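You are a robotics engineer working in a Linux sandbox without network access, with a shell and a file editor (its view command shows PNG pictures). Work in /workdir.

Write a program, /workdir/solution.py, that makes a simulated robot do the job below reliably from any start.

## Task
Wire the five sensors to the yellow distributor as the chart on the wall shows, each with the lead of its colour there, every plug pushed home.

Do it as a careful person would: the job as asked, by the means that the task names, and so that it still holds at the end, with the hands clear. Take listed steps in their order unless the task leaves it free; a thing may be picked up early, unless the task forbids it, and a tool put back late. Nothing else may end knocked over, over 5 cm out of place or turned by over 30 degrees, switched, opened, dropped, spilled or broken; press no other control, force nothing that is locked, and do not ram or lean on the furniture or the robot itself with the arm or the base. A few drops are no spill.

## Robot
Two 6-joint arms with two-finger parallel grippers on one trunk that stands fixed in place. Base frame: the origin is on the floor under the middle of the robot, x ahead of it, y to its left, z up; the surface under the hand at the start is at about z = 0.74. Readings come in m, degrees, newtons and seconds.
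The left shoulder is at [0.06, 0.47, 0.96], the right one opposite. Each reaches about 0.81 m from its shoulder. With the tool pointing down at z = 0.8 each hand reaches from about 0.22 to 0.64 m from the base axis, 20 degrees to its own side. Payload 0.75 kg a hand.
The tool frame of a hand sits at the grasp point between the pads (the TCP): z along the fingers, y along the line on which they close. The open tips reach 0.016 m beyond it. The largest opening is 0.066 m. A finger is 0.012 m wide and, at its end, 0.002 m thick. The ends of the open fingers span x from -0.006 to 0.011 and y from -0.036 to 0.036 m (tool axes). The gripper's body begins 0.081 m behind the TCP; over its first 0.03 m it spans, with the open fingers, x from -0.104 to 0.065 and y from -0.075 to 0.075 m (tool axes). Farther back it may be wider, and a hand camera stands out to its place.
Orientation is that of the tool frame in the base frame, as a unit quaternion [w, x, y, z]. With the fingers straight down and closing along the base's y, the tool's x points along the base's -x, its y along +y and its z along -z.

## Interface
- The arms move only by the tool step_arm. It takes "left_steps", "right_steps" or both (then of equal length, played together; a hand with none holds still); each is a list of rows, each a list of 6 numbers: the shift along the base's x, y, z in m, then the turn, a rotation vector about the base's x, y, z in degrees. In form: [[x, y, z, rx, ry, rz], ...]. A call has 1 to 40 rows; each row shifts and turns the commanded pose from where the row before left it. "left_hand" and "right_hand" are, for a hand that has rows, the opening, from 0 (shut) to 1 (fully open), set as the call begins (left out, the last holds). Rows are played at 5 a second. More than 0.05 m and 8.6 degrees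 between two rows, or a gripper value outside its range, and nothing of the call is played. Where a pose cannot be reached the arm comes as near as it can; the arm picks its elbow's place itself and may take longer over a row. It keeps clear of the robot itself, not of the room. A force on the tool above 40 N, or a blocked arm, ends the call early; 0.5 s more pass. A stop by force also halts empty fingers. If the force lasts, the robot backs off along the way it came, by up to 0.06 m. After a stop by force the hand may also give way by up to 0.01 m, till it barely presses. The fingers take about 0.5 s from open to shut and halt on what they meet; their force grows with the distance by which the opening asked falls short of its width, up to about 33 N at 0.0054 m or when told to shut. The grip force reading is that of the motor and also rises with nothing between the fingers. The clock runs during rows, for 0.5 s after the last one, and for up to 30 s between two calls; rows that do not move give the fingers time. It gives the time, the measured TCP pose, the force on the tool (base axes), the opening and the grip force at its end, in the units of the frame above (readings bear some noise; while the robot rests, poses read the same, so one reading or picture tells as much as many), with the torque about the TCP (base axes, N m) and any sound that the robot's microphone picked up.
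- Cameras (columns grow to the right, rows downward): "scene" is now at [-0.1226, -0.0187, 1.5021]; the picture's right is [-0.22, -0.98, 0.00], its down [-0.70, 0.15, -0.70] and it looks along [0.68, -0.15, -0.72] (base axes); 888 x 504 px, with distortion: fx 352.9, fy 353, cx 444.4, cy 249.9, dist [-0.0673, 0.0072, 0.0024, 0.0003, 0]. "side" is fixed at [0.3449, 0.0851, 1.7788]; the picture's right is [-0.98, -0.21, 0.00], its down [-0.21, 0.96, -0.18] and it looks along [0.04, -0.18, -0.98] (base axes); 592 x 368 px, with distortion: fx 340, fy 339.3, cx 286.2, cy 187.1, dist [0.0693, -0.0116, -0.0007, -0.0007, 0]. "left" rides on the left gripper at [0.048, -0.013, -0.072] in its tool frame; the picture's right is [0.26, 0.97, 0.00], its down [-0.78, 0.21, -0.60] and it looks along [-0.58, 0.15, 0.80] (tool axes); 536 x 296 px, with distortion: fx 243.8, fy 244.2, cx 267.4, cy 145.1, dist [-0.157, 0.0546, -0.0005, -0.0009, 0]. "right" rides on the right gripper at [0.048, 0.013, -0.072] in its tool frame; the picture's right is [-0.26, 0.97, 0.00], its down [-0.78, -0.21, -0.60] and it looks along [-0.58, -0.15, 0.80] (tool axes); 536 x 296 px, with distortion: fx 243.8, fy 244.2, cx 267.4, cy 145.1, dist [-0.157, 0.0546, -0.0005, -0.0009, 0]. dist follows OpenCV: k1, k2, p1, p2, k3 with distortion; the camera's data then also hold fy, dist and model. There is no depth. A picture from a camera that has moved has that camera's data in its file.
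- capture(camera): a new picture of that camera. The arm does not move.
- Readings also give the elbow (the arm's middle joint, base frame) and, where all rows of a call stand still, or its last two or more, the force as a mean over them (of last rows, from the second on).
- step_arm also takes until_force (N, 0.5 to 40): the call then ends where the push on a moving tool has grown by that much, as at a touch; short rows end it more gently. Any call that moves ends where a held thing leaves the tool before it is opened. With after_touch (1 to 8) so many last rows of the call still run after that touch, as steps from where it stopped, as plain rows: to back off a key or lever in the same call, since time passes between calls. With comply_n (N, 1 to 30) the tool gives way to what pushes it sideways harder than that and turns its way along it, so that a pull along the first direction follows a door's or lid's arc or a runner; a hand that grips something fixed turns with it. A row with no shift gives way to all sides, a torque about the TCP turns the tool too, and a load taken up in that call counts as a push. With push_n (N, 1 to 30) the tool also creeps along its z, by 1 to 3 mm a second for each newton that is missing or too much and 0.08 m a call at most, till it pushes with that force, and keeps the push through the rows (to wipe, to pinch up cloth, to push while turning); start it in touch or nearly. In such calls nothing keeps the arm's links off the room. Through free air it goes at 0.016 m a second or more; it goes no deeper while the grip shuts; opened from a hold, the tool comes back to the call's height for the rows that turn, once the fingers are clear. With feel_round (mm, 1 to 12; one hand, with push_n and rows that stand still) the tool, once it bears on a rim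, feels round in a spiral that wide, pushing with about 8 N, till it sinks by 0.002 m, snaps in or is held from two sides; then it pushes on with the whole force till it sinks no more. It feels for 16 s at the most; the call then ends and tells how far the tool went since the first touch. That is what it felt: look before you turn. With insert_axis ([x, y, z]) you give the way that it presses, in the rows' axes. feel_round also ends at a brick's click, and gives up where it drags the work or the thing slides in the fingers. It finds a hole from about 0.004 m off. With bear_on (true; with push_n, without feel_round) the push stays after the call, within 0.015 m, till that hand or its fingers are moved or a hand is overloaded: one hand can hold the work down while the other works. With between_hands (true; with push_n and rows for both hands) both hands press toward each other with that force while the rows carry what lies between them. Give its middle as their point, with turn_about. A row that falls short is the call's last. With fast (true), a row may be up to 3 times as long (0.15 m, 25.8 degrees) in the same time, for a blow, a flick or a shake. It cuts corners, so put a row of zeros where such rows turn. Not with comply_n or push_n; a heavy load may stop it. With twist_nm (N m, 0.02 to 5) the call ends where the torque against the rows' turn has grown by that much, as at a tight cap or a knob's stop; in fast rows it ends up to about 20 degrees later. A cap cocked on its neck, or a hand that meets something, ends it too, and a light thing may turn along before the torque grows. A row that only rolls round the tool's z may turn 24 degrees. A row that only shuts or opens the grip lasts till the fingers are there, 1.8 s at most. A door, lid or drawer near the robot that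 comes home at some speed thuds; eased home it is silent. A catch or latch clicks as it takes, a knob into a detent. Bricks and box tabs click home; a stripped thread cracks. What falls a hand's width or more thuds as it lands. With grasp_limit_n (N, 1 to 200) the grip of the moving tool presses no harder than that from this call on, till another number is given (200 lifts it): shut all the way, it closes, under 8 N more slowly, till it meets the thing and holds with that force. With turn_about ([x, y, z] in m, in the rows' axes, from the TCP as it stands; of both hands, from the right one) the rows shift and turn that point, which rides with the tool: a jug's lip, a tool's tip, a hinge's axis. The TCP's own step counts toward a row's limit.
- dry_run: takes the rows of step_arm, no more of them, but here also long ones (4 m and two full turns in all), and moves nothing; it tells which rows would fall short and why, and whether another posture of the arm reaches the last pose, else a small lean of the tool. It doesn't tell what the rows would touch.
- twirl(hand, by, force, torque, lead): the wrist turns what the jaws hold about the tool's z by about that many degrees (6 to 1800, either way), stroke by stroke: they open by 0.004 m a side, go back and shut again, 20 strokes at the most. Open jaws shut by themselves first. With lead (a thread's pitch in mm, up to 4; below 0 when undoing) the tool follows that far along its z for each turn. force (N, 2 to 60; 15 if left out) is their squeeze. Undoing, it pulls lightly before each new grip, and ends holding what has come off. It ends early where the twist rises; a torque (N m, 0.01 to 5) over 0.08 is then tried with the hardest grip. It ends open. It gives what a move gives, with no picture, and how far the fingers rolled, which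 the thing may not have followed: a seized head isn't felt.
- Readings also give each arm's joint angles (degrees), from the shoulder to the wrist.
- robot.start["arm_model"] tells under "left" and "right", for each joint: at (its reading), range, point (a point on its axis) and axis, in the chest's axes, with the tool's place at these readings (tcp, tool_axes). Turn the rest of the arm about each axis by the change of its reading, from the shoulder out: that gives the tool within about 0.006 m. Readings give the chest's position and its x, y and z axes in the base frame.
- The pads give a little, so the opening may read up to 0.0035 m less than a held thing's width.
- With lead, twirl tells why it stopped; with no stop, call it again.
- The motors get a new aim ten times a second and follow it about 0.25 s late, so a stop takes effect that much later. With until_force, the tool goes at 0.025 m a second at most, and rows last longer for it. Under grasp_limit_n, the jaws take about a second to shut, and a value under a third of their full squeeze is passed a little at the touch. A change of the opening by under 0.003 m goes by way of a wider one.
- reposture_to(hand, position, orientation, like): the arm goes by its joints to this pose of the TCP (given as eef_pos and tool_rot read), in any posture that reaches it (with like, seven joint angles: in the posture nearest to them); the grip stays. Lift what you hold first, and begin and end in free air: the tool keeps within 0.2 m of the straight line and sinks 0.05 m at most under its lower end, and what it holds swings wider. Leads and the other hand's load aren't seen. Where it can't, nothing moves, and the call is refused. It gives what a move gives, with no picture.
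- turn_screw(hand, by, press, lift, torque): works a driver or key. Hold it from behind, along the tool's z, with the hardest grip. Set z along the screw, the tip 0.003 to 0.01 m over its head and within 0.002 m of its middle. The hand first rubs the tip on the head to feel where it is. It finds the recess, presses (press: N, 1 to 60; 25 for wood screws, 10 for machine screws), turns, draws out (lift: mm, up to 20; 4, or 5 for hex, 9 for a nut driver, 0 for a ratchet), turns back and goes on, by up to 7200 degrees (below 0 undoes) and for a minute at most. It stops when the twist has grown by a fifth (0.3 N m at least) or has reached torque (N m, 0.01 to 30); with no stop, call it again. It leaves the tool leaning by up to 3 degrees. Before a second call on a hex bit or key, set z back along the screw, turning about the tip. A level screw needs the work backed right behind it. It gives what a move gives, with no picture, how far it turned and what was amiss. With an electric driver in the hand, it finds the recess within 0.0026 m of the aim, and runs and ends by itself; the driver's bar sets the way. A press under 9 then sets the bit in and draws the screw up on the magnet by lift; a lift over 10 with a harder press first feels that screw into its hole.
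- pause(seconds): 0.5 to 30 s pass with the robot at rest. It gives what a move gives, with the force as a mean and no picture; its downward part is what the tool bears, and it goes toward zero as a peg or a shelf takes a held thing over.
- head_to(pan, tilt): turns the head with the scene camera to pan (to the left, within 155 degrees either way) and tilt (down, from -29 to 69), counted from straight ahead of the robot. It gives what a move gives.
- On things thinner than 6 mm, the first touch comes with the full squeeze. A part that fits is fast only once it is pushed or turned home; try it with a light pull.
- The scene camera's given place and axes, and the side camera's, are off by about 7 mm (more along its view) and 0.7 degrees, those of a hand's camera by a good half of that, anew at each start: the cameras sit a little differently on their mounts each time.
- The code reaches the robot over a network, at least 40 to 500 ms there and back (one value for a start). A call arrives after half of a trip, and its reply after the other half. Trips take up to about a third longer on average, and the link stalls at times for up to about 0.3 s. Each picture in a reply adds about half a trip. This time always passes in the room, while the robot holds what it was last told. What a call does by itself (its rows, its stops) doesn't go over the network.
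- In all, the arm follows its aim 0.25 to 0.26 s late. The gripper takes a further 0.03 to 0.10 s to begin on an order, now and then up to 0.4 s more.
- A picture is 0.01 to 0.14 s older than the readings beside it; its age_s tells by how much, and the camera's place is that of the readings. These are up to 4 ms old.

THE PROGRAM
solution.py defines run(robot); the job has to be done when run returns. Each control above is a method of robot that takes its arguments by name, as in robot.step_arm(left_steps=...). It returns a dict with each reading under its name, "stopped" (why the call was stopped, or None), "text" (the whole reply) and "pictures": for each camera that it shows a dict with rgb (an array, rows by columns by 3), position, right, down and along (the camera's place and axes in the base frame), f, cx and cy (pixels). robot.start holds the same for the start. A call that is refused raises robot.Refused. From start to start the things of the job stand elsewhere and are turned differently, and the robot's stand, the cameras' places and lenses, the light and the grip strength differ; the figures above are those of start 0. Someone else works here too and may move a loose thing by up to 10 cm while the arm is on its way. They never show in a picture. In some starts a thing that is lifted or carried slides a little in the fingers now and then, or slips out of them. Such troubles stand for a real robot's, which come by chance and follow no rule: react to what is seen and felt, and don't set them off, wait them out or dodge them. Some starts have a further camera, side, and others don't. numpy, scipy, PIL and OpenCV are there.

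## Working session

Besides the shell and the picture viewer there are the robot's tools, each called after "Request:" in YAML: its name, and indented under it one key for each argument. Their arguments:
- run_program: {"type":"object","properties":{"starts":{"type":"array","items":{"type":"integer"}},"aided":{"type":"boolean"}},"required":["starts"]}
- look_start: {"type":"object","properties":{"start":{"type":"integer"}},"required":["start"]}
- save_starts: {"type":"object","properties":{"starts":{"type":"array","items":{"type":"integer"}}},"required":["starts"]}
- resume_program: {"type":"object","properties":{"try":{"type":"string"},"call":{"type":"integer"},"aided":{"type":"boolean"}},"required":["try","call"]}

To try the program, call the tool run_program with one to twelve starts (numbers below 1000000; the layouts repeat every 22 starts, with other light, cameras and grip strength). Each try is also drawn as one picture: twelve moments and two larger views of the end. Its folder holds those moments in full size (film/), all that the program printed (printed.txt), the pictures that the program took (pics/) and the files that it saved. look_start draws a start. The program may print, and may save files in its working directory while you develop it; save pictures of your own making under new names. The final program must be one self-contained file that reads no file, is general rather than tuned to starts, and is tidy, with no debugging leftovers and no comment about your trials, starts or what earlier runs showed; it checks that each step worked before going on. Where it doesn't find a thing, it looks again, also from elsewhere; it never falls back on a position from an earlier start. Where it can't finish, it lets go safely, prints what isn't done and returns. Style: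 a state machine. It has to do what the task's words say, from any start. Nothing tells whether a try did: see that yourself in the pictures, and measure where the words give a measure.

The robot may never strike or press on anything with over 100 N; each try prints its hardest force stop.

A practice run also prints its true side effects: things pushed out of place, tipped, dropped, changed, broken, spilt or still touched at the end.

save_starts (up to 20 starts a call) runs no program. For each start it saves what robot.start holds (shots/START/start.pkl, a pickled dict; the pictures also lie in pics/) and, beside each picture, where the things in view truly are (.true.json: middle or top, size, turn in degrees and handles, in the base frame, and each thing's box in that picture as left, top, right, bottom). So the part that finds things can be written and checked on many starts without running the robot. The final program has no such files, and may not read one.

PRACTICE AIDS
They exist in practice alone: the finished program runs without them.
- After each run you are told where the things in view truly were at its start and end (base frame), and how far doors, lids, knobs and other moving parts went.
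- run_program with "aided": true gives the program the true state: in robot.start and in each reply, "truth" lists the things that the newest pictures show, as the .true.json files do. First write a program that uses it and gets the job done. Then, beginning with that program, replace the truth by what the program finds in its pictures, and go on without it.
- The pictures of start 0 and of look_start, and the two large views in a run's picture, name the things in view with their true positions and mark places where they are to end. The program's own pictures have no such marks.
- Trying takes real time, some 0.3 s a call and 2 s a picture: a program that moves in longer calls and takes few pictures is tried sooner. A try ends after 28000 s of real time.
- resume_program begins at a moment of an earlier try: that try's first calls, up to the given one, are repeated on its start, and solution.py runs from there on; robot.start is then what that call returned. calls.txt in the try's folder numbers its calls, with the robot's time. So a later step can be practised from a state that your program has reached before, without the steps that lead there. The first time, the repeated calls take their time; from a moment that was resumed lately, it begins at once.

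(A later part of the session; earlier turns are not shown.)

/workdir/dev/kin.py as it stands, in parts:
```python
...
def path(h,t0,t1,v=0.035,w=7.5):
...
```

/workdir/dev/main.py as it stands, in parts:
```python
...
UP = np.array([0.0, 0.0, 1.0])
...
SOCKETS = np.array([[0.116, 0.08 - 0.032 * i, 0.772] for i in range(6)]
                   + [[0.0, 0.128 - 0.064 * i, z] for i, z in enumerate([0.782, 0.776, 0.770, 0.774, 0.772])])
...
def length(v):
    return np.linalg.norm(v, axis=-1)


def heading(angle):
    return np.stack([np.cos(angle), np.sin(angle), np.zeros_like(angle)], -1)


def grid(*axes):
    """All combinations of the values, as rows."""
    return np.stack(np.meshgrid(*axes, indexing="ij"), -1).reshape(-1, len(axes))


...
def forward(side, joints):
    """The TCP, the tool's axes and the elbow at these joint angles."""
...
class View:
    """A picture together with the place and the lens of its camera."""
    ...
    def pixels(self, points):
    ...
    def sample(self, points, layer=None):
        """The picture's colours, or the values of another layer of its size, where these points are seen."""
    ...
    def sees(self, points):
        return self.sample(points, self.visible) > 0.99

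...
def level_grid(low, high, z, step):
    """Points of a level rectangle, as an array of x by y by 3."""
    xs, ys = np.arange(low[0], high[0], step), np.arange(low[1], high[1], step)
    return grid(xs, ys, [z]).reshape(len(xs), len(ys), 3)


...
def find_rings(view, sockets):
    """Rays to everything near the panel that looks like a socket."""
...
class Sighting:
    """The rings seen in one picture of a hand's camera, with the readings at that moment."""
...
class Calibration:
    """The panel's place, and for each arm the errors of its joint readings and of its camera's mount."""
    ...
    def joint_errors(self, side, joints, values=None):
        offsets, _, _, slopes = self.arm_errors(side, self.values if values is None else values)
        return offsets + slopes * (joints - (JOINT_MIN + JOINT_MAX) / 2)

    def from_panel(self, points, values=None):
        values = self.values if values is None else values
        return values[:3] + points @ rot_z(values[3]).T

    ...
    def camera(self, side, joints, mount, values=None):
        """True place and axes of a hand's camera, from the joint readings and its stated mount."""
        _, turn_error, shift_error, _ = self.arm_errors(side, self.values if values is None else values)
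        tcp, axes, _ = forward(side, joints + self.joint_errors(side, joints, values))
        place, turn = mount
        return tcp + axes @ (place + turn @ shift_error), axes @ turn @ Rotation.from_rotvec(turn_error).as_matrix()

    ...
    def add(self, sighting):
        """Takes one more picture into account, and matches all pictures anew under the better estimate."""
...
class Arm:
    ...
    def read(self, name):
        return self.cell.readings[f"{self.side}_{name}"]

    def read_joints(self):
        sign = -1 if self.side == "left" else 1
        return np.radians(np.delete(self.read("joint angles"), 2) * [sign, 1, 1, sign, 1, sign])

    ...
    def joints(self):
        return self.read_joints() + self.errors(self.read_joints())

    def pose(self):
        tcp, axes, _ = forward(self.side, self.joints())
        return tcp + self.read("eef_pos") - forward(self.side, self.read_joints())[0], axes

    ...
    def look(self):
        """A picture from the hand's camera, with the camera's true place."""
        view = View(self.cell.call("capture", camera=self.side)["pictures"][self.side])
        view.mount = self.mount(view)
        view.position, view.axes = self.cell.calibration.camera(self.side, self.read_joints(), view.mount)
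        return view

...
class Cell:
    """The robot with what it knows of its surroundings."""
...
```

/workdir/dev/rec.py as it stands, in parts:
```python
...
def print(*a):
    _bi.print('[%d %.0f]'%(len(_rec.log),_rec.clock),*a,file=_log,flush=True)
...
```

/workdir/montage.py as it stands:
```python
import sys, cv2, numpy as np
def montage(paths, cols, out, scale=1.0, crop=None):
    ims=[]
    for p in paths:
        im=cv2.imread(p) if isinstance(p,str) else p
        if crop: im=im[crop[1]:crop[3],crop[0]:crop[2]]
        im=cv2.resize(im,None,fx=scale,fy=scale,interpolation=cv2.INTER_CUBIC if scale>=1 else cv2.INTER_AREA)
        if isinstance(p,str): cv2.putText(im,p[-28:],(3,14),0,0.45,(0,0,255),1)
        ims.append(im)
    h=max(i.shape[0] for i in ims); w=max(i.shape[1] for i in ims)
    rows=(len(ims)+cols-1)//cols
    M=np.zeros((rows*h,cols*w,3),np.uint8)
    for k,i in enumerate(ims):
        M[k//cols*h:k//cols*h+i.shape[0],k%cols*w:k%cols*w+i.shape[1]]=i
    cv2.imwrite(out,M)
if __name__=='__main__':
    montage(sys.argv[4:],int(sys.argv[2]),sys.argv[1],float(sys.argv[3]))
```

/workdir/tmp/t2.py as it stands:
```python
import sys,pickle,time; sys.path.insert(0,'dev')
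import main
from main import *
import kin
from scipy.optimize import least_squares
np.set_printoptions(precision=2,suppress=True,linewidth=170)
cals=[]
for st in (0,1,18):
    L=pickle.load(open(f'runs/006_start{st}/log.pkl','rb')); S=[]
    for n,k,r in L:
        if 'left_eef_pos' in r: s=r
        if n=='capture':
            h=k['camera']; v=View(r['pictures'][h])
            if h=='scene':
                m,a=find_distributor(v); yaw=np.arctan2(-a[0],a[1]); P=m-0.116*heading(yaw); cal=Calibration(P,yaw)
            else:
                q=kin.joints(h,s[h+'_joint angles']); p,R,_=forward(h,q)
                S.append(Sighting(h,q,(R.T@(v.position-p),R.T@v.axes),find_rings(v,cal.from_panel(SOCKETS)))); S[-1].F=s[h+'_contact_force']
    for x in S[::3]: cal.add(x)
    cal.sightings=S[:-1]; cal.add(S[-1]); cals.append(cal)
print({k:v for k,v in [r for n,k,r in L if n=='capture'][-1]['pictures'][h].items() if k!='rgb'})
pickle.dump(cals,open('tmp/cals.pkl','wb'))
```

```bash
cd /workdir; cut -c1-420 runs/007_start0/log.txt | sed "s/'size': \[0.012, 0.012, 0.048\], //; s/'name': //; s/'foot_top_z'.*\]}//" | head -150; cat runs/007_start1/log.txt | cut -c1-400
```

```text
[4 6] {'yellow': (6, 2), 'blue': (7, 0), 'orange': (8, 4), 'grey': (9, 1), 'black': (10, 5)} [-0.1537 -0.484 ] [0.2183 0.496 ]
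[32 53] [ 0.3852 -0.0937 -0.0004  0.0004 -0.0001  0.0006 -0.0028 -0.0102 -0.082  -0.0045  0.0021  0.0046  0.0048 -0.0035  0.0026  0.0022  0.0006  0.0001  0.0013 -0.0033 -0.0011 -0.0028  0.      0.
  0.      0.      0.      0.      0.      0.      0.      0.      0.      0.      0.      0.      0.      0.      0.      0.    ] 7 9
[34 54] {'black plug', 'centre': [0.27, 0.22, 0.746], 'yaw': -86.0, 'tilt': 90,  0.3995669958027871 0.01487768014770097
[34 54] {'black plug', 'centre': [0.273, 0.174, 0.746], 'yaw': -86.0, 'tilt': 90,  0.33713181701696304 0.01487768014770097
[34 54] {'blue plug', 'centre': [0.389, 0.253, 0.746], 'yaw': -115.0, 'tilt': 90,  0.12132772972311545 0.014877680147701081
[34 54] {'blue plug', 'centre': [0.37, 0.211, 0.746], 'yaw': -114.0, 'tilt': 88,  0.09724258004850084 0.01487768014770097
[34 54] {'orange plug', 'centre': [0.272, 0.056, 0.746], 'yaw': -55.0, 'tilt': 90,  0.31384411899333053 0.00248097319816536
[34 54] {'orange plug', 'centre': [0.299, 0.018, 0.746], 'yaw': -54.0, 'tilt': 89,  0.20243071573134142 -0.007957134435811253
[35 57] hover pose [ 3.8474  2.4612 36.3992] [1.2, -0.6, 2.6] 0.0303
[37 60] settled pose [ 0.3989 -0.6238 12.0959] [-4.1, 3.8, 2.7] 0.0303
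[39 61]      > stopped in row 6 (left hand): the force on the tool changed by as much as was asked; the commanded pose now lies on the row's line, as far along as the tool got
[39 61] down pose [ 0.313  -0.1431 -2.2402] [0.8, 0.3, 1.1] 0.0295
[41 63] shut pose [ 0.4332 -0.5418 -2.2191] [-1.5, 2.4, -0.7] 0.0108
[42 63] [{'black plug', 'centre': [0.27, 0.223, 0.746], 'yaw': -88.0, 'tilt': 91, ]
[44 64] {'black plug', 'centre': [0.271, 0.221, 0.782], 'yaw': -88.0, 'tilt': 91, 
[44 64] in hand [21.5573  3.8328 28.3301] [0.7504 0.031  0.6603]
[44 64] az [-20.      48.6563]
[45 69] === offset [0, 0]
[49 75] settled pose [-1.8684 -0.8747  5.7602] [-0.6, 1.6, 1.1] 0.0108
[50 75] {'black plug', 'centre': [0.367, -0.032, 0.821], 'yaw': -110.0, 'tilt': 2,  [ 0.3852 -0.0297  0.7756]
[51 76] step pose [-1.6629 -2.1933  6.6006] [-0.8, 4.3, 2.8] 0.0108
[52 77] step pose [-1.7568 -2.1963  3.1863] [-1.0, 4.4, 3.1] 0.0108
[53 78] step pose [-2.2554 -1.7835 -2.4622] [-2.2, 4.3, 3.7] 0.0108
[54 79] step pose [-2.0422 -1.7674 -6.1302] [-1.8, 4.0, 3.5] 0.0108
[55 80] step pose [ -2.4079  -0.9823 -10.945 ] [-2.7, 7.4, 3.2] 0.0108
[56 81] step pose [ -2.2734  -0.7953 -14.4592] [-2.2, 6.0, 3.5] 0.0108
[57 82] step pose [ -2.4441  -0.8794 -16.7282] [-3.2, 6.7, 5.8] 0.0108
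[58 83] step pose [ -1.5405  -1.6491 -17.1795] [-3.8, 9.0, 8.7] 0.0108
[59 83] {'black plug', 'centre': [0.367, -0.033, 0.799], 'yaw': -110.0, 'tilt': 1, 
[60 84] pull pose [ -1.415   -1.9901 -17.1284] [-1.8, 4.2, 3.8] 0.0108
[61 85] pull pose [ -1.5036  -2.0121 -17.1944] [0.8, 0.0, 0.6] 0.0108
[62 86] pull pose [ -1.8326  -1.702  -17.1932] [1.7, -2.2, -1.6] 0.0108
[63 87] pull pose [ -2.8215  -1.4462 -17.0292] [0.4, -0.8, -2.3] 0.0108
[64 88] pull pose [ -3.1699  -0.7215 -17.0329] [2.4, -4.3, -5.9] 0.0108
[65 90] out pose [-2.3598 -2.6287  4.9067] [3.9, -8.5, -6.0] 0.0108
[65 90] === offset [0, 0]
[69 96] settled pose [0.0847 0.316  7.9185] [-2.8, 7.4, 3.1] 0.0108
[70 96] {'black plug', 'centre': [0.369, -0.03, 0.823], 'yaw': -109.0, 'tilt': 2,  [ 0.3852 -0.0297  0.7756]
[71 97] touch pose [-0.4865  0.3041 -1.5549] [-2.6, 7.5, 3.3] 0.0108
[72 115]      > the left tool went since the first touch: [0.0022, -0.0008, -0.0008]
[72 115] felt pose [  2.8192  -2.8921 -17.5646] [-10.3, 9.3, 10.8] 0.0108
[73 115] {'black plug', 'centre': [0.373, -0.034, 0.798], 'yaw': -110.0, 'tilt': 10, 
[74 116] pull pose [  2.7364  -2.9198 -17.6301] [-7.5, 4.2, 8.1] 0.0108
[75 117] pull pose [  2.7728  -2.9096 -17.5679] [-5.9, 0.9, 4.5] 0.0108
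[76 118] pull pose [  2.699   -2.7725 -17.5596] [-3.1, -2.9, 0.3] 0.0108
[77 119] pull pose [  2.8904  -1.89   -17.7224] [-1.4, -4.2, -2.2] 0.0108
[78 120] pull pose [ 18.2442   9.2529 -17.7861] [2.7, -7.3, -4.8] 0.0108
[79 122] out pose [18.4995  9.1569  1.0677] [3.1, -7.9, -5.7] 0.0108
[79 122] === offset [2, 0]
[83 128] settled pose [ 0.8605 -1.2824  6.9624] [-1.7, 3.5, 2.2] 0.0108
[84 128] {'black plug', 'centre': [0.371, -0.033, 0.823], 'yaw': -109.0, 'tilt': 10,  [ 0.3852 -0.0297  0.7756]
[85 129] touch pose [ 1.1523 -2.1688  1.2977] [-1.4, 3.9, 4.2] 0.0108
[86 148]      > the left tool went since the first touch: [0.0012, 0.0011, -0.0002]
[86 148] felt pose [  2.8297  -1.7319 -17.681 ] [-13.4, 12.1, 15.7] 0.0108
[87 148] {'black plug', 'centre': [0.372, -0.033, 0.798], 'yaw': -111.0, 'tilt': 9, 
[88 150] out pose [ 23.4646  14.5758 -17.6937] [2.8, -4.2, -3.5] 0.0108
[88 150] === offset [0, 2]
[91 154] settled pose [0.5932 1.4834 7.9985] [-3.0, 7.8, 3.7] 0.0108
[92 154] {'black plug', 'centre': [0.371, -0.03, 0.824], 'yaw': -109.0, 'tilt': 10,  [ 0.3852 -0.0297  0.7756]
[93 156] touch pose [ 0.0982  1.9085 -0.3217] [-1.9, 6.4, 4.0] 0.0108
[94 174]      > the left tool went since the first touch: [0.0016, -0.001, -0.0002]
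[94 174] felt pose [  2.7106  -1.6455 -17.8668] [-4.6, -6.0, 6.7] 0.0108
[95 174] {'black plug', 'centre': [0.372, -0.033, 0.798], 'yaw': -112.0, 'tilt': 9, 
[96 176] out pose [ 27.0294  23.8946 -18.474 ] [3.4, -5.7, -5.9] 0.0108
[96 176] === offset [-2, 0]
[100 182] settled pose [-0.76    0.1705  7.7076] [-3.6, 7.1, 4.2] 0.0108
[101 182] {'black plug', 'centre': [0.37, -0.031, 0.824], 'yaw': -109.0, 'tilt': 10,  [ 0.3852 -0.0297  0.7756]
[102 184] touch pose [-1.9383 -0.0219 -0.5814] [-1.9, 7.0, 3.3] 0.0108
[103 202]      > the left tool went since the first touch: [0.0039, -0.0004, -0.0001]
[103 202] felt pose [  2.8143  -3.2332 -17.9516] [-7.4, 0.5, 10.4] 0.0108
[104 202] {'black plug', 'centre': [0.373, -0.034, 0.798], 'yaw': -110.0, 'tilt': 10, 
[105 204] out pose [ 15.4581   9.268  -17.8428] [3.6, -8.6, -6.1] 0.0108
[105 204] === offset [0, -2]
[108 208] settled pose [-0.812  -1.8348  7.6624] [-2.8, 8.1, 3.6] 0.0108
[109 208] {'black plug', 'centre': [0.37, -0.033, 0.824], 'yaw': -109.0, 'tilt': 11,  [ 0.3852 -0.0297  0.7756]
[110 210] touch pose [-1.15   -1.9692 -1.6139] [-2.0, 8.2, 3.9] 0.0108
[111 228]      > the left tool went since the first touch: [0.0022, 0.0003, -0.0001]
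[111 228] felt pose [  1.4142  -3.3459 -17.5312] [3.5, -9.5, 2.9] 0.0108
[112 228] {'black plug', 'centre': [0.372, -0.035, 0.798], 'yaw': -110.0, 'tilt': 10, 
[113 230] out pose [  0.9285   3.8888 -15.2963] [3.5, -9.2, -6.2] 0.0108
[113 230] === offset [3.5, 0]
[117 236] settled pose [4.7185 1.275  4.5516] [-2.1, 6.7, 2.3] 0.0108
[118 236] {'black plug', 'centre': [0.375, -0.03, 0.821], 'yaw': -108.0, 'tilt': 11,  [ 0.3852 -0.0297  0.7756]
[119 238] touch pose [ 4.8462  0.6474 -2.2814] [-2.1, 8.2, 3.8] 0.0108
[120 256]      > the left tool went since the first touch: [-0.0047, 0.0023, -0.0001]
[120 256] felt pose [  1.1098   1.7148 -17.3341] [8.5, -9.2, 9.2] 0.0108
[121 256] {'black plug', 'centre': [0.371, -0.03, 0.799], 'yaw': -108.0, 'tilt': 9, 
[122 258] out pose [ -9.8727   6.8285 -17.7789] [5.2, -5.2, 0.1] 0.0108
[122 258] === offset [0, 3.5]
[126 264] settled pose [1.9993 4.2204 8.9956] [-2.6, 4.9, 3.3] 0.0108
[127 264] {'black plug', 'centre': [0.373, -0.027, 0.825], 'yaw': -108.0, 'tilt': 11,  [ 0.3852 -0.0297  0.7756]
[128 265] touch pose [ 2.0333  4.0296 -0.6215] [-2.6, 5.3, 3.0] 0.0108
[129 284]      > the left tool went since the first touch: [-0.0044, 0.0017, -0.0001]
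[129 284] felt pose [ -1.856    5.8002 -17.4373] [7.6, -8.7, 10.1] 0.0108
[130 284] {'black plug', 'centre': [0.368, -0.026, 0.799], 'yaw': -108.0, 'tilt': 9, 
[131 286] out pose [-11.6774  10.0039 -17.8442] [4.6, -6.3, 0.1] 0.0108
[4 7] {'yellow': (6, 2), 'blue': (7, 0), 'orange': (8, 4), 'grey': (9, 1), 'black': (10, 5)} [-0.1089 -0.504 ] [0.2231 0.504 ]
[26 53] [ 0.3185 -0.0919 -0.0002 -0.0056  0.0082 -0.001   0.0016 -0.0346 -0.0119 -0.0442 -0.0024  0.0073  0.0042  0.0032 -0.0016  0.0103 -0.0009  0.0007  0.0018  0.0013  0.0022  0.0002  0.      0.
  0.      0.      0.      0.      0.      0.      0.      0.      0.      0.      0.      0.      0.      0.      0.      0.    ] 7 7
[28 55] {'name': 'black plug', 'centre': [0.294, 0.363, 0.746], 'size': [0.012, 0.012, 0.048], 'yaw': -81.0, 'tilt': 90, 'foot_top_z': [0.74, 0.752]} 0.47672252904767276 0.01487768014770097
[28 55] {'name': 'black plug', 'centre': [0.302, 0.318, 0.746], 'size': [0.012, 0.012, 0.048], 'yaw': -81.0, 'tilt': 90, 'foot_top_z': [0.74, 0.752]} 0.4414095021550207 0.01487768014770097
[28 55] {'name': 'blue plug', 'centre': [0.3, 0.247, 0.746], 'size': [0.012, 0.012, 0.048], 'yaw': -93.0, 'tilt': 90, 'foot_top_z': [0.74, 0.752]} 0.357511443518465 0.014877680147700748
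[28 55] {'name': 'blue plug', 'centre': [0.297, 0.201, 0.746], 'size': [0.012, 0.012, 0.048], 'yaw': -93.0, 'tilt': 90, 'foot_top_z': [0.74, 0.752]} 0.30625541993207617 0.01487768014770086
[28 55] {'name': 'orange plug', 'centre': [0.219, 0.063, 0.746], 'size': [0.012, 0.012, 0.048], 'yaw': -106.0, 'tilt': 90, 'foot_top_z': [0.74, 0.752]} 0.12280663205991749 0.0016193367211262653
[28 55] {'name': 'orange plug', 'centre': [0.206, 0.019, 0.746], 'size': [0.012, 0.012, 0.048], 'yaw': -106.0, 'tilt': 90, 'foot_top_z': [0.74, 0.752]} 0.0034558538099354053 -0.006825882539242446
[29 57]      > stops so far: 1, the hardest at 40 N | stopped in row 3 (left hand): the force on the tool passed its limit at 40 N (the readings are from after the stop); the commanded pose is now the measured one
Traceback (most recent call last):
  File "solution.py", line 701, in run
    try: fn(_rec)
         ~~^^^^^^
  File "solution.py", line 719, in exp
    arm.travel(inverse('left',tcp+0.03*UP,R),opening=0.03)
    ~~~~~~~~~~^^^^^^^^^^^^^^^^^^^^^^^^^^^^^^^^^^^^^^^^^^^^
  File "solution.py", line 562, in travel
    self.follow(way, **options)
    ~~~~~~~~~~~^^^^^^^^^^^^^^^^
  File "solution.py", line 529, in follow
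    raise Setback(f"the {self.side} arm was stopped on its way")
<run_path>.Setback: the left arm was stopped on its way
```

```bash
cd /workdir; ls -la --time-style=full-iso runs/007_start0/{log.txt,solution.py,film.png} runs/007_start0/pics/000_left.png | cut -c30-; ls runs/007_start0/pics | grep left.png | tr '\n' ' '; python montage.py tmp/a.png 3 1 $(ls runs/007_start0/pics/*_left.png | sed -n '11,16p'); tail -5 runs/007_start1/calls.txt | cut -c1-600
```

```text
626 1970-01-01 00:00:00.000000000 +0000 runs/007_start0/film.png
495 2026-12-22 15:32:37.953578861 +0000 runs/007_start0/log.txt
074 1970-01-01 00:00:00.000000000 +0000 runs/007_start0/pics/000_left.png
545 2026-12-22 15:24:38.238925331 +0000 runs/007_start0/solution.py
000_left.png 008_left.png 012_left.png 015_left.png 019_left.png 022_left.png 026_left.png 030_left.png 034_left.png 037_left.png 046_left.png 048_left.png 050_left.png 052_left.png 060_left.png 070_left.png 083_left.png 087_left.png 099_left.png 104_left.png 109_left.png 114_left.png 120_left.png 125_left.png 130_left.png 134_left.png 140_left.png 144_left.png 150_left.png 154_left.png 25 48.0 s capture
26 53.2 s step_arm
27 54.6 s head_to
28 55.0 s capture
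29 56.7 s step_arm
```

View /workdir/tmp/a.png

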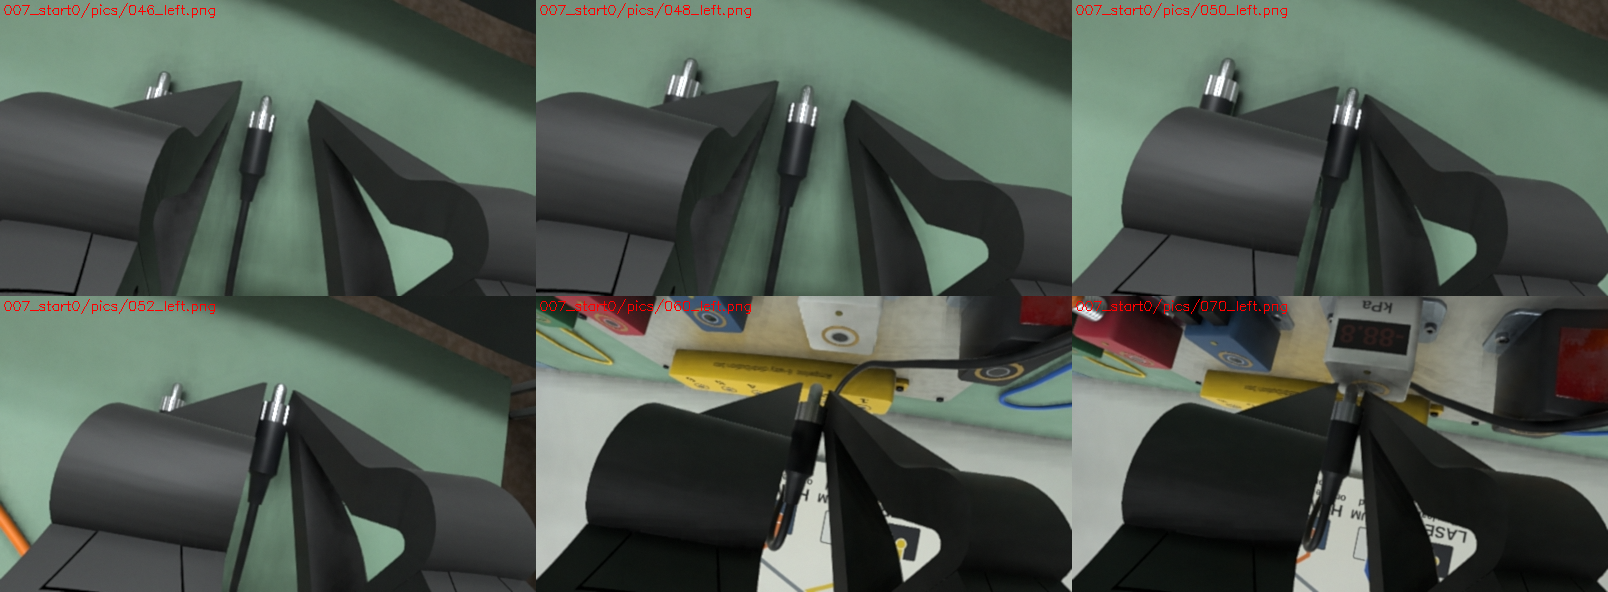

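```bash
cd /workdir; cat > dev/replay.py <<'E'
"offline access to a recorded run"
import sys,pickle,json,glob,os; sys.path.insert(0,'/workdir/dev'); sys.path.insert(0,'/workdir')
import cv2,numpy as np
from montage import montage
np.set_printoptions(precision=2,suppress=True,linewidth=190)
def load(run):
    "yields (index, camera, picture dict, readings, truth)"
    log,extra=pickle.load(open(f'/workdir/runs/{run}/log.pkl','rb'))
    files=sorted(f for f in glob.glob(f'/workdir/runs/{run}/pics/*.png') if not os.path.basename(f).startswith('000')); out=[]; s=None
    files.sort(key=lambda f:int(os.path.basename(f).split('_')[0]))
    for i,(n,k,r) in enumerate(log):
        if 'left_eef_pos' in r: s=r
        if n=='capture':
            f=files[len(out)]; assert k['camera'] in f,(f,k)
            out.append(dict(i=i+1,cam=k['camera'],file=f,readings=s,truth=r.get('truth')))
    return out,log,extra
def pic(f):
    d=json.load(open(f[:-4]+'.json')); d['rgb']=cv2.imread(f)[...,::-1].copy(); return d
class Fake:
    Refused=Exception
    def __init__(s,shot): s.shot=shot; s.start=shot['readings']
    def capture(s,camera): return {'pictures':{camera:pic(s.shot['file'])}}
def goto(cell,shot): cell.robot=Fake(shot); cell.readings=shot['readings']
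def bgr(a): return np.clip(a,0,255).astype(np.uint8)[...,::-1].copy()
E
cat > tmp/t6.py <<'E'
import sys; sys.path.insert(0,'dev')
from replay import *
from main import *
S,log,_=load('007_start0'); c=Cell(Fake(S[0])); c.calibration=Calibration(np.array([.37,-.0756]),0); arm=c.arms['left']
for s in S[1:10]:
    goto(c,s); v=arm.look(); c.calibration.add(Sighting('left',arm.read_joints(),v.mount,find_rings(v,c.calibration.from_panel(SOCKETS))))
print(c.calibration.values[:22]*1e3)
ims=[]
for s in S[11:15]:
    goto(c,s); v=arm.look(); print(s['i'],arm.pose()[0]*1e3,np.array(arm.read('eef_pos'))*1e3,np.degrees(arm.read_joints()))
    P=level_grid((0.22,0.16),(0.34,0.26),0.746,0.0003)[::-1,::-1]; im=bgr(v.sample(P))
    for t in s['truth']:
        if t['name']=='black plug':
            for k in(-0.024,0,0.024):
                X=np.array(t['centre'])+k*heading(np.radians(t['yaw']+90)); cv2.circle(im,(int((0.26-X[1])/.0003),int((0.34-X[0])/.0003)),3,(0,0,255))
    ims.append(im)
montage(ims,4,'tmp/a.png',1)
print(c.calibration.joint_errors('left',arm.read_joints())*57.3)
E
python tmp/t6.py
```

```text
[384.78 -94.05  -0.36  -0.36  -0.95   0.86  -3.09 -10.1  -81.85  -4.59   2.11   4.64   4.77  -3.45   2.67   2.21   0.6    0.14   1.45  -3.24  -0.96  -2.71]
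38 [280.94 219.91 767.95] [269.7 228.1 778.1] [-34.1  40.2 101.1 -24.9  80.1 -23.4]
40 [280.85 220.39 753.61] [269.6 228.4 763.9] [-34.1  42.5 100.4 -25.   78.9 -22.3]
42 [280.97 220.   753.63] [269.7 228.  763.9] [-34.1  42.5 100.4 -25.   78.8 -22.3]
44 [282.03 218.47 788.8 ] [271.  227.  798.9] [-34.1  37.8 100.6 -24.7  83.2 -24.2]
[-0.07  0.06 -0.17 -0.5  -4.71 -0.2 ]
```

View /workdir/tmp/a.png

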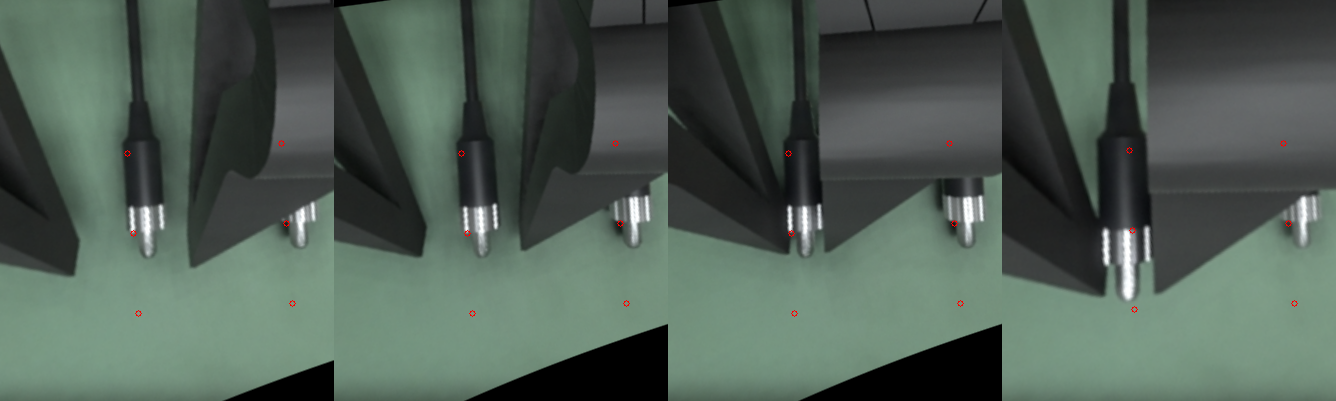

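```bash
cd /workdir; sed -i 's/P=m-0.116/P=m-0.1/; s/^print({k:v.*$//' tmp/t2.py; python tmp/t2.py; cat > tmp/t7.py <<'E'
import sys; sys.path.insert(0,'dev')
from replay import *
from main import *
import kin
cals=pickle.load(open('tmp/cals.pkl','rb')); ims=[]
for st,cal in zip((0,1,18),cals):
    print(cal.values[:4]*1e3)
    T=json.load(open(f'shots/{st}/pics/000_side.true.json')) if os.path.exists(f'shots/{st}/pics/000_side.true.json') else None
    L=pickle.load(open(f'runs/006_start{st}/log.pkl','rb')); V={'left':[],'right':[]}; T={}
    for n,k,r in L:
        if 'left_eef_pos' in r: s=r
        for t in r.get('truth',[]):
            if 'plug' in t['name']: T[tuple(t['centre'])]=t
        if n=='capture' and k['camera']!='scene':
            h=k['camera']; v=View(r['pictures'][h]); q=kin.joints(h,s[h+'_joint angles']); p,R,_=forward(h,q)
            v.position,v.axes=cal.camera(h,q,(R.T@(v.position-p),R.T@v.axes)); V[h].append(v)
    for h in V:
        c=[]
        for t in T.values():
            X=np.array(t['centre']); 
            ok=[v for v in V[h] if v.sees(X) and 15<v.pixels(X)[1]<65 and 20<v.pixels(X)[0]<516]
            c+=[(length(v.position-X),id(v),v,t) for v in ok]
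        for d,_,v,t in sorted(c,key=lambda a:a[:2])[:4]:
            X=np.array(t['centre']); P=level_grid(X-0.04,X+0.04,0.746,0.0004)[::-1,::-1]; im=bgr(v.sample(P))
            for k in(-0.024,0,0.024):
                Y=k*heading(np.radians(t['yaw']+90)); cv2.circle(im,(int((0.04-Y[1])/.0004),int((0.04-Y[0])/.0004)),3,(0,0,255))
            cv2.putText(im,f'{st} {h} {d:.2f}',(2,12),0,.4,(0,0,255)); ims.append(im)
montage(ims,8,'tmp/a.png',1)
E
python tmp/t7.py
```

```text
[375.32 -96.92  -0.55 -17.17]
[322.75 -86.77  -0.86   6.05]
[372.81   8.71  -0.99  -0.6 ]
```

View /workdir/tmp/a.png

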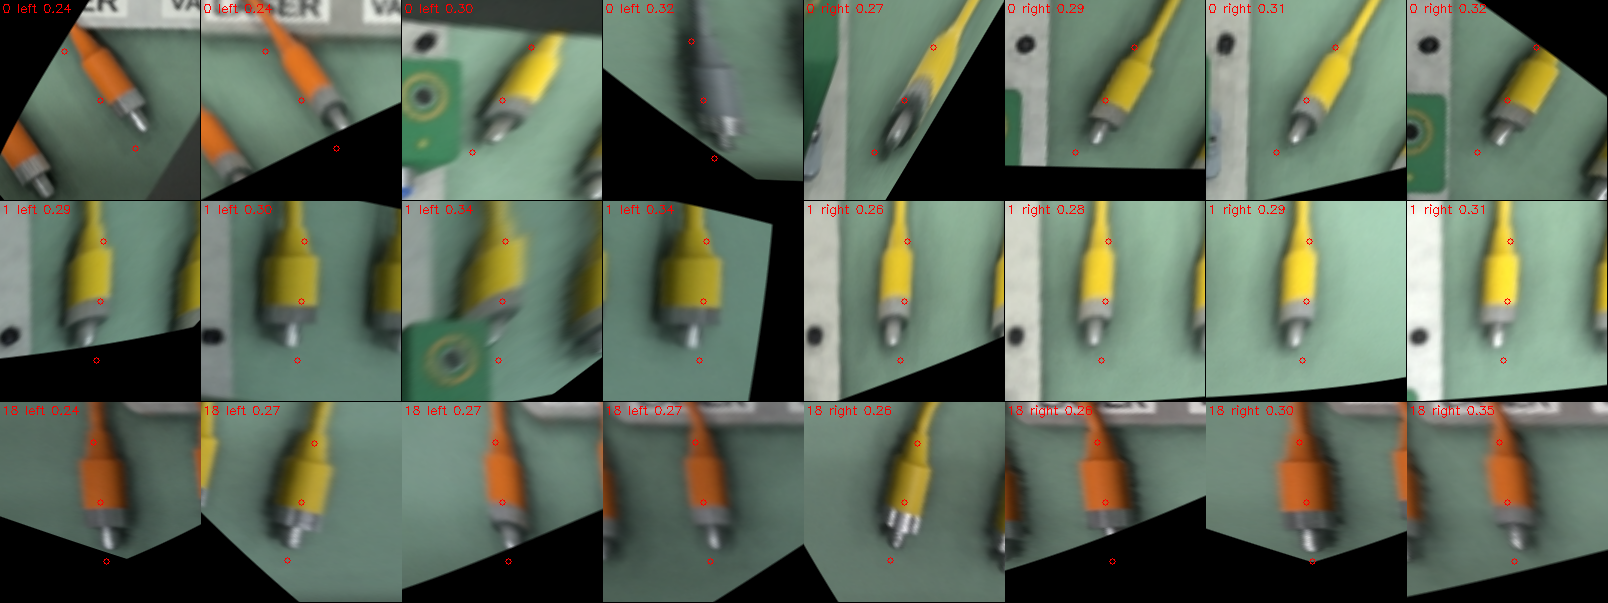

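```bash
cd /workdir; python - <<'E'
import pickle,numpy as np
np.set_printoptions(precision=3,suppress=True,linewidth=190)
log,_=pickle.load(open('runs/007_start1/log.pkl','rb'))
for n,k,r in log[-4:]:
    if n=='step_arm': print(np.array(k['left_steps'])[:8],len(k['left_steps'])); print(r['text'][:700])
E
ls runs/007_start1/film; python montage.py tmp/a.png 2 0.9 $(ls runs/007_start1/film/* | tail -2)
```

```text
[[ 0.     0.     0.033  0.043 -0.066  0.168]
 [-0.003  0.024  0.007  3.425 -2.295 -5.717]
 [-0.003  0.025  0.006  3.298 -2.129 -5.96 ]
 [-0.003  0.025  0.006  3.136 -1.933 -6.112]
 [-0.004  0.026  0.007  2.982 -1.735 -6.247]
 [-0.004  0.027  0.007  2.834 -1.537 -6.367]
 [-0.004  0.027  0.007  2.691 -1.342 -6.472]
 [-0.004  0.028  0.007  2.552 -1.151 -6.565]] 19
clock: 53.2
left_eef_pos: [0.3008, 0.4699, 1.0448]
left_tool_rot: [-0.037, 0.02, 0.999, 0.009]
left_contact_force: [1.4, 0.1, -2.8]
left_wrist_torque: [-0.07, -0.09, 0.1]
left_width: 0.0661
left_gripper_force: 0.0
left_joint angles: [0.8, -19.4, 0.0, 113.0, -1.0, 90.7, -1.5]
left_elbow: [0.0171, 0.4751, 1.2601]
right_eef_pos: [0.2991, -0.4694, 1.0309]
right_tool_rot: [-0.002, 0.0, 1.0, 0.007]
right_contact_force: [0.8, 0.0, -0.8]
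right_wrist_torque: [0.03, 0.01, -0.07]
right_width: 0.0659
right_gripper_force: 0.0
right_joint angles: [-0.5, -22.3, 0.0, 117.9, 0.8, 84.6, -0.6]
right_elbow: [0.0024, -0.4684, 1.2591]
left joints allow a turn about the tool's z of: [170.0, -170.0]
chest position:
[[ 0.001 -0.018 -0.026 -1.801  6.745  0.928]
 [ 0.001 -0.018 -0.026 -1.091  6.873  1.09 ]
 [ 0.001 -0.018 -0.025 -0.435  6.921  1.236]
 [ 0.001 -0.018 -0.026  0.187  6.905  1.381]
 [ 0.001 -0.019 -0.027  0.779  6.721  1.512]
 [ 0.    -0.01  -0.03   0.561  3.639  0.875]
 [-0.    -0.    -0.033 -0.14   0.306 -0.008]
 [-0.    -0.    -0.033 -0.131 -0.029 -0.144]] 9
clock: 56.7
left_eef_pos: [0.2992, 0.4549, 1.0302]
left_tool_rot: [-0.083, 0.011, 0.996, -0.006]
left_contact_force: [-4.7, -0.7, 0.3]
left_wrist_torque: [-0.08, -0.63, 0.12]
left_width: 0.0299
left_gripper_force: 0.0
left_joint angles: [2.8, -15.9, 0.0, 113.1, 1.0, 92.3, 1.5]
left_elbow: [0.0369, 0.4693, 1.2683]
right_eef_pos: [0.2991, -0.4694, 1.0309]
right_tool_rot: [-0.002, 0.001, 1.0, 0.007]
right_contact_force: [0.3, 0.4, 0.1]
right_wrist_torque: [0.04, 0.01, -0.04]
right_width: 0.0659
right_gripper_force: 0.2
right_joint angles: [-0.5, -22.3, 0.0, 117.9, 0.8, 84.6, -0.6]
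right_elbow: [0.0024, -0.4684, 1.2591]
left joints allow a turn about the tool's z of: [170.0, -170.0]
chest positi
00_0s.png
01_5s.png
02_8s.png
03_13s.png
04_18s.png
05_28s.png
06_33s.png
07_40s.png
08_46s.png
09_53s.png
10_55s.png
11_57s.png
```

View /workdir/tmp/a.png

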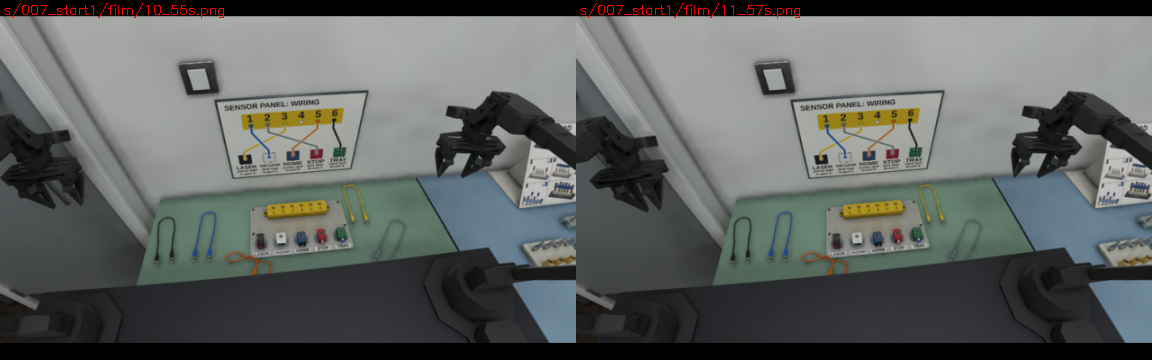

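```bash
cd /workdir; cat > tmp/t8.py <<'E'
import sys; sys.path.insert(0,'dev')
from replay import *
from main import *
import kin,collections
cals=pickle.load(open('tmp/cals.pkl','rb')); D=collections.defaultdict(list)
def tab(v):
    P=level_grid((0.23,-0.5),(0.53,0.3),0.74,0.006); c=v.sample(P)[v.sees(P)]; m=(c[:,1]>1.1*c[:,0])&(c[:,1]>1.05*c[:,2])&(c[:,1]>50)
    return (np.median(c[m],0),c[m]) if m.sum()>60 else (None,None)
def feat(c,t): c=(c+6)/(t+6); return np.c_[np.log(c[:,0]/c[:,1]),np.log(c[:,2]/c[:,1]),np.log(c.mean(1))]
for st,cal in zip((0,1,18),cals):
    L=pickle.load(open(f'runs/006_start{st}/log.pkl','rb')); T={}; V=[]
    for n,k,r in L:
        if 'left_eef_pos' in r: s=r
        for t in r.get('truth',[]):
            if 'plug' in t['name']: T[tuple(t['centre'])]=t
        if n=='capture' and k['camera']!='scene':
            h=k['camera']; v=View(r['pictures'][h]); q=kin.joints(h,s[h+'_joint angles']); p,R,_=forward(h,q)
            v.position,v.axes=cal.camera(h,q,(R.T@(v.position-p),R.T@v.axes)); V.append(v)
    for v in V:
        t0,cs=tab(v)
        if t0 is None: continue
        D['table'].append(feat(cs[::10],t0)); D['_t'].append(t0[None])
        P=cal.from_panel(grid([0.05,0.06],[-.1,-.05,0,.05,.1],[0.748])); ok=v.sees(P)&(v.pixels(P)[:,1]<70); D['plate'].append(feat(v.sample(P)[ok],t0))
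        for t in T.values():
            d=heading(np.radians(t['yaw']+90)); X=np.array(t['centre'])+0.008*d
            if not(v.sees(X) and v.pixels(X)[1]<68): continue
            G=X+grid(np.arange(-8,9,2)*1e-3,np.arange(-8,9,2)*1e-3,[0]); pat=grid([-.005,0,.005],[-.003,0,.003]); pat=pat[:,:1]*d+pat[:,1:]*np.cross(UP,d)
            f=feat(v.sample(G[:,None]+pat).reshape(-1,3),t0).reshape(len(G),9,3); k=(length(f[...,:2]).min(1)-f[...,:2].std(1).sum(-1)).argmax(); D[t['name']].append(f[k])
for k,a in D.items():
    a=np.concatenate(a); print(k,len(a),*np.percentile(a,[10,50,90],axis=0).T)
print('side/scene')
D=collections.defaultdict(list)
for st in range(22):
  for cam in('scene','side'):
    f=glob.glob(f'shots/{st}/pics/*{cam}.png')[0]; v=View(pic(f)); t0,cs=tab(v); D['_t'].append(t0[None]); D['table'].append(feat(cs[::10],t0))
    T=json.load(open(f[:-4]+'.true.json')); T=T if isinstance(T,list) else [x for x in T.values() if isinstance(x,list)][0]
    for t in T:
        if 'plug' not in t['name']: continue
        d=heading(np.radians(t['yaw']+90)); X=np.array(t['centre'])+0.003*d
        G=X+grid(np.arange(-20,21,2)*1e-3,np.arange(-20,21,2)*1e-3,[0]); pat=grid([-.005,0,.005],[-.002,0,.002]); pat=pat[:,:1]*d+pat[:,1:]*np.cross(UP,d)
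        f=feat(v.sample(G[:,None]+pat).reshape(-1,3),t0).reshape(len(G),9,3); k=(length(f*[1,1,.5]).min(1)).argmax(); D[t['name']].append(f[k])
for k,a in D.items():
    a=np.concatenate(a); print(k,len(a),*np.percentile(a,[10,50,90],axis=0).T)
E
python tmp/t8.py
```

```text
table 26242 [-0.01 -0.    0.02] [-0.02  0.    0.02] [-0.27 -0.    0.09]
_t 180 [ 99.26 115.03 151.89] [124.69 142.77 189.04] [111.87 126.89 165.11]
plate 887 [0.19 0.22 0.26] [-0.07  0.04  0.09] [0.01 0.18 0.35]
yellow plug 567 [0.32 0.34 0.36] [-1.28 -1.21 -0.99] [-0.48 -0.1   0.09]
grey plug 333 [0.11 0.13 0.15] [0.13 0.15 0.17] [-0.93 -0.18 -0.03]
orange plug 270 [0.79 0.84 0.86] [-0.92 -0.85 -0.63] [-0.52 -0.18 -0.04]
black plug 162 [0.11 0.15 0.18] [0.11 0.14 0.16] [-1.47 -1.11 -0.51]
blue plug 126 [-0.45 -0.4  -0.33] [0.69 0.71 0.73] [-0.78 -0.48 -0.31]
side/sceneTraceback (most recent call last):
  File "/workdir/tmp/t8.py", line 35, in <module>
    f=glob.glob(f'shots/{st}/pics/*{cam}.png')[0]; v=View(pic(f)); t0,cs=tab(v); D['_t'].append(t0[None]); D['table'].append(feat(cs[::10],t0))
                                                                                                ~~^^^^^^
TypeError: 'NoneType' object is not subscriptable
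```

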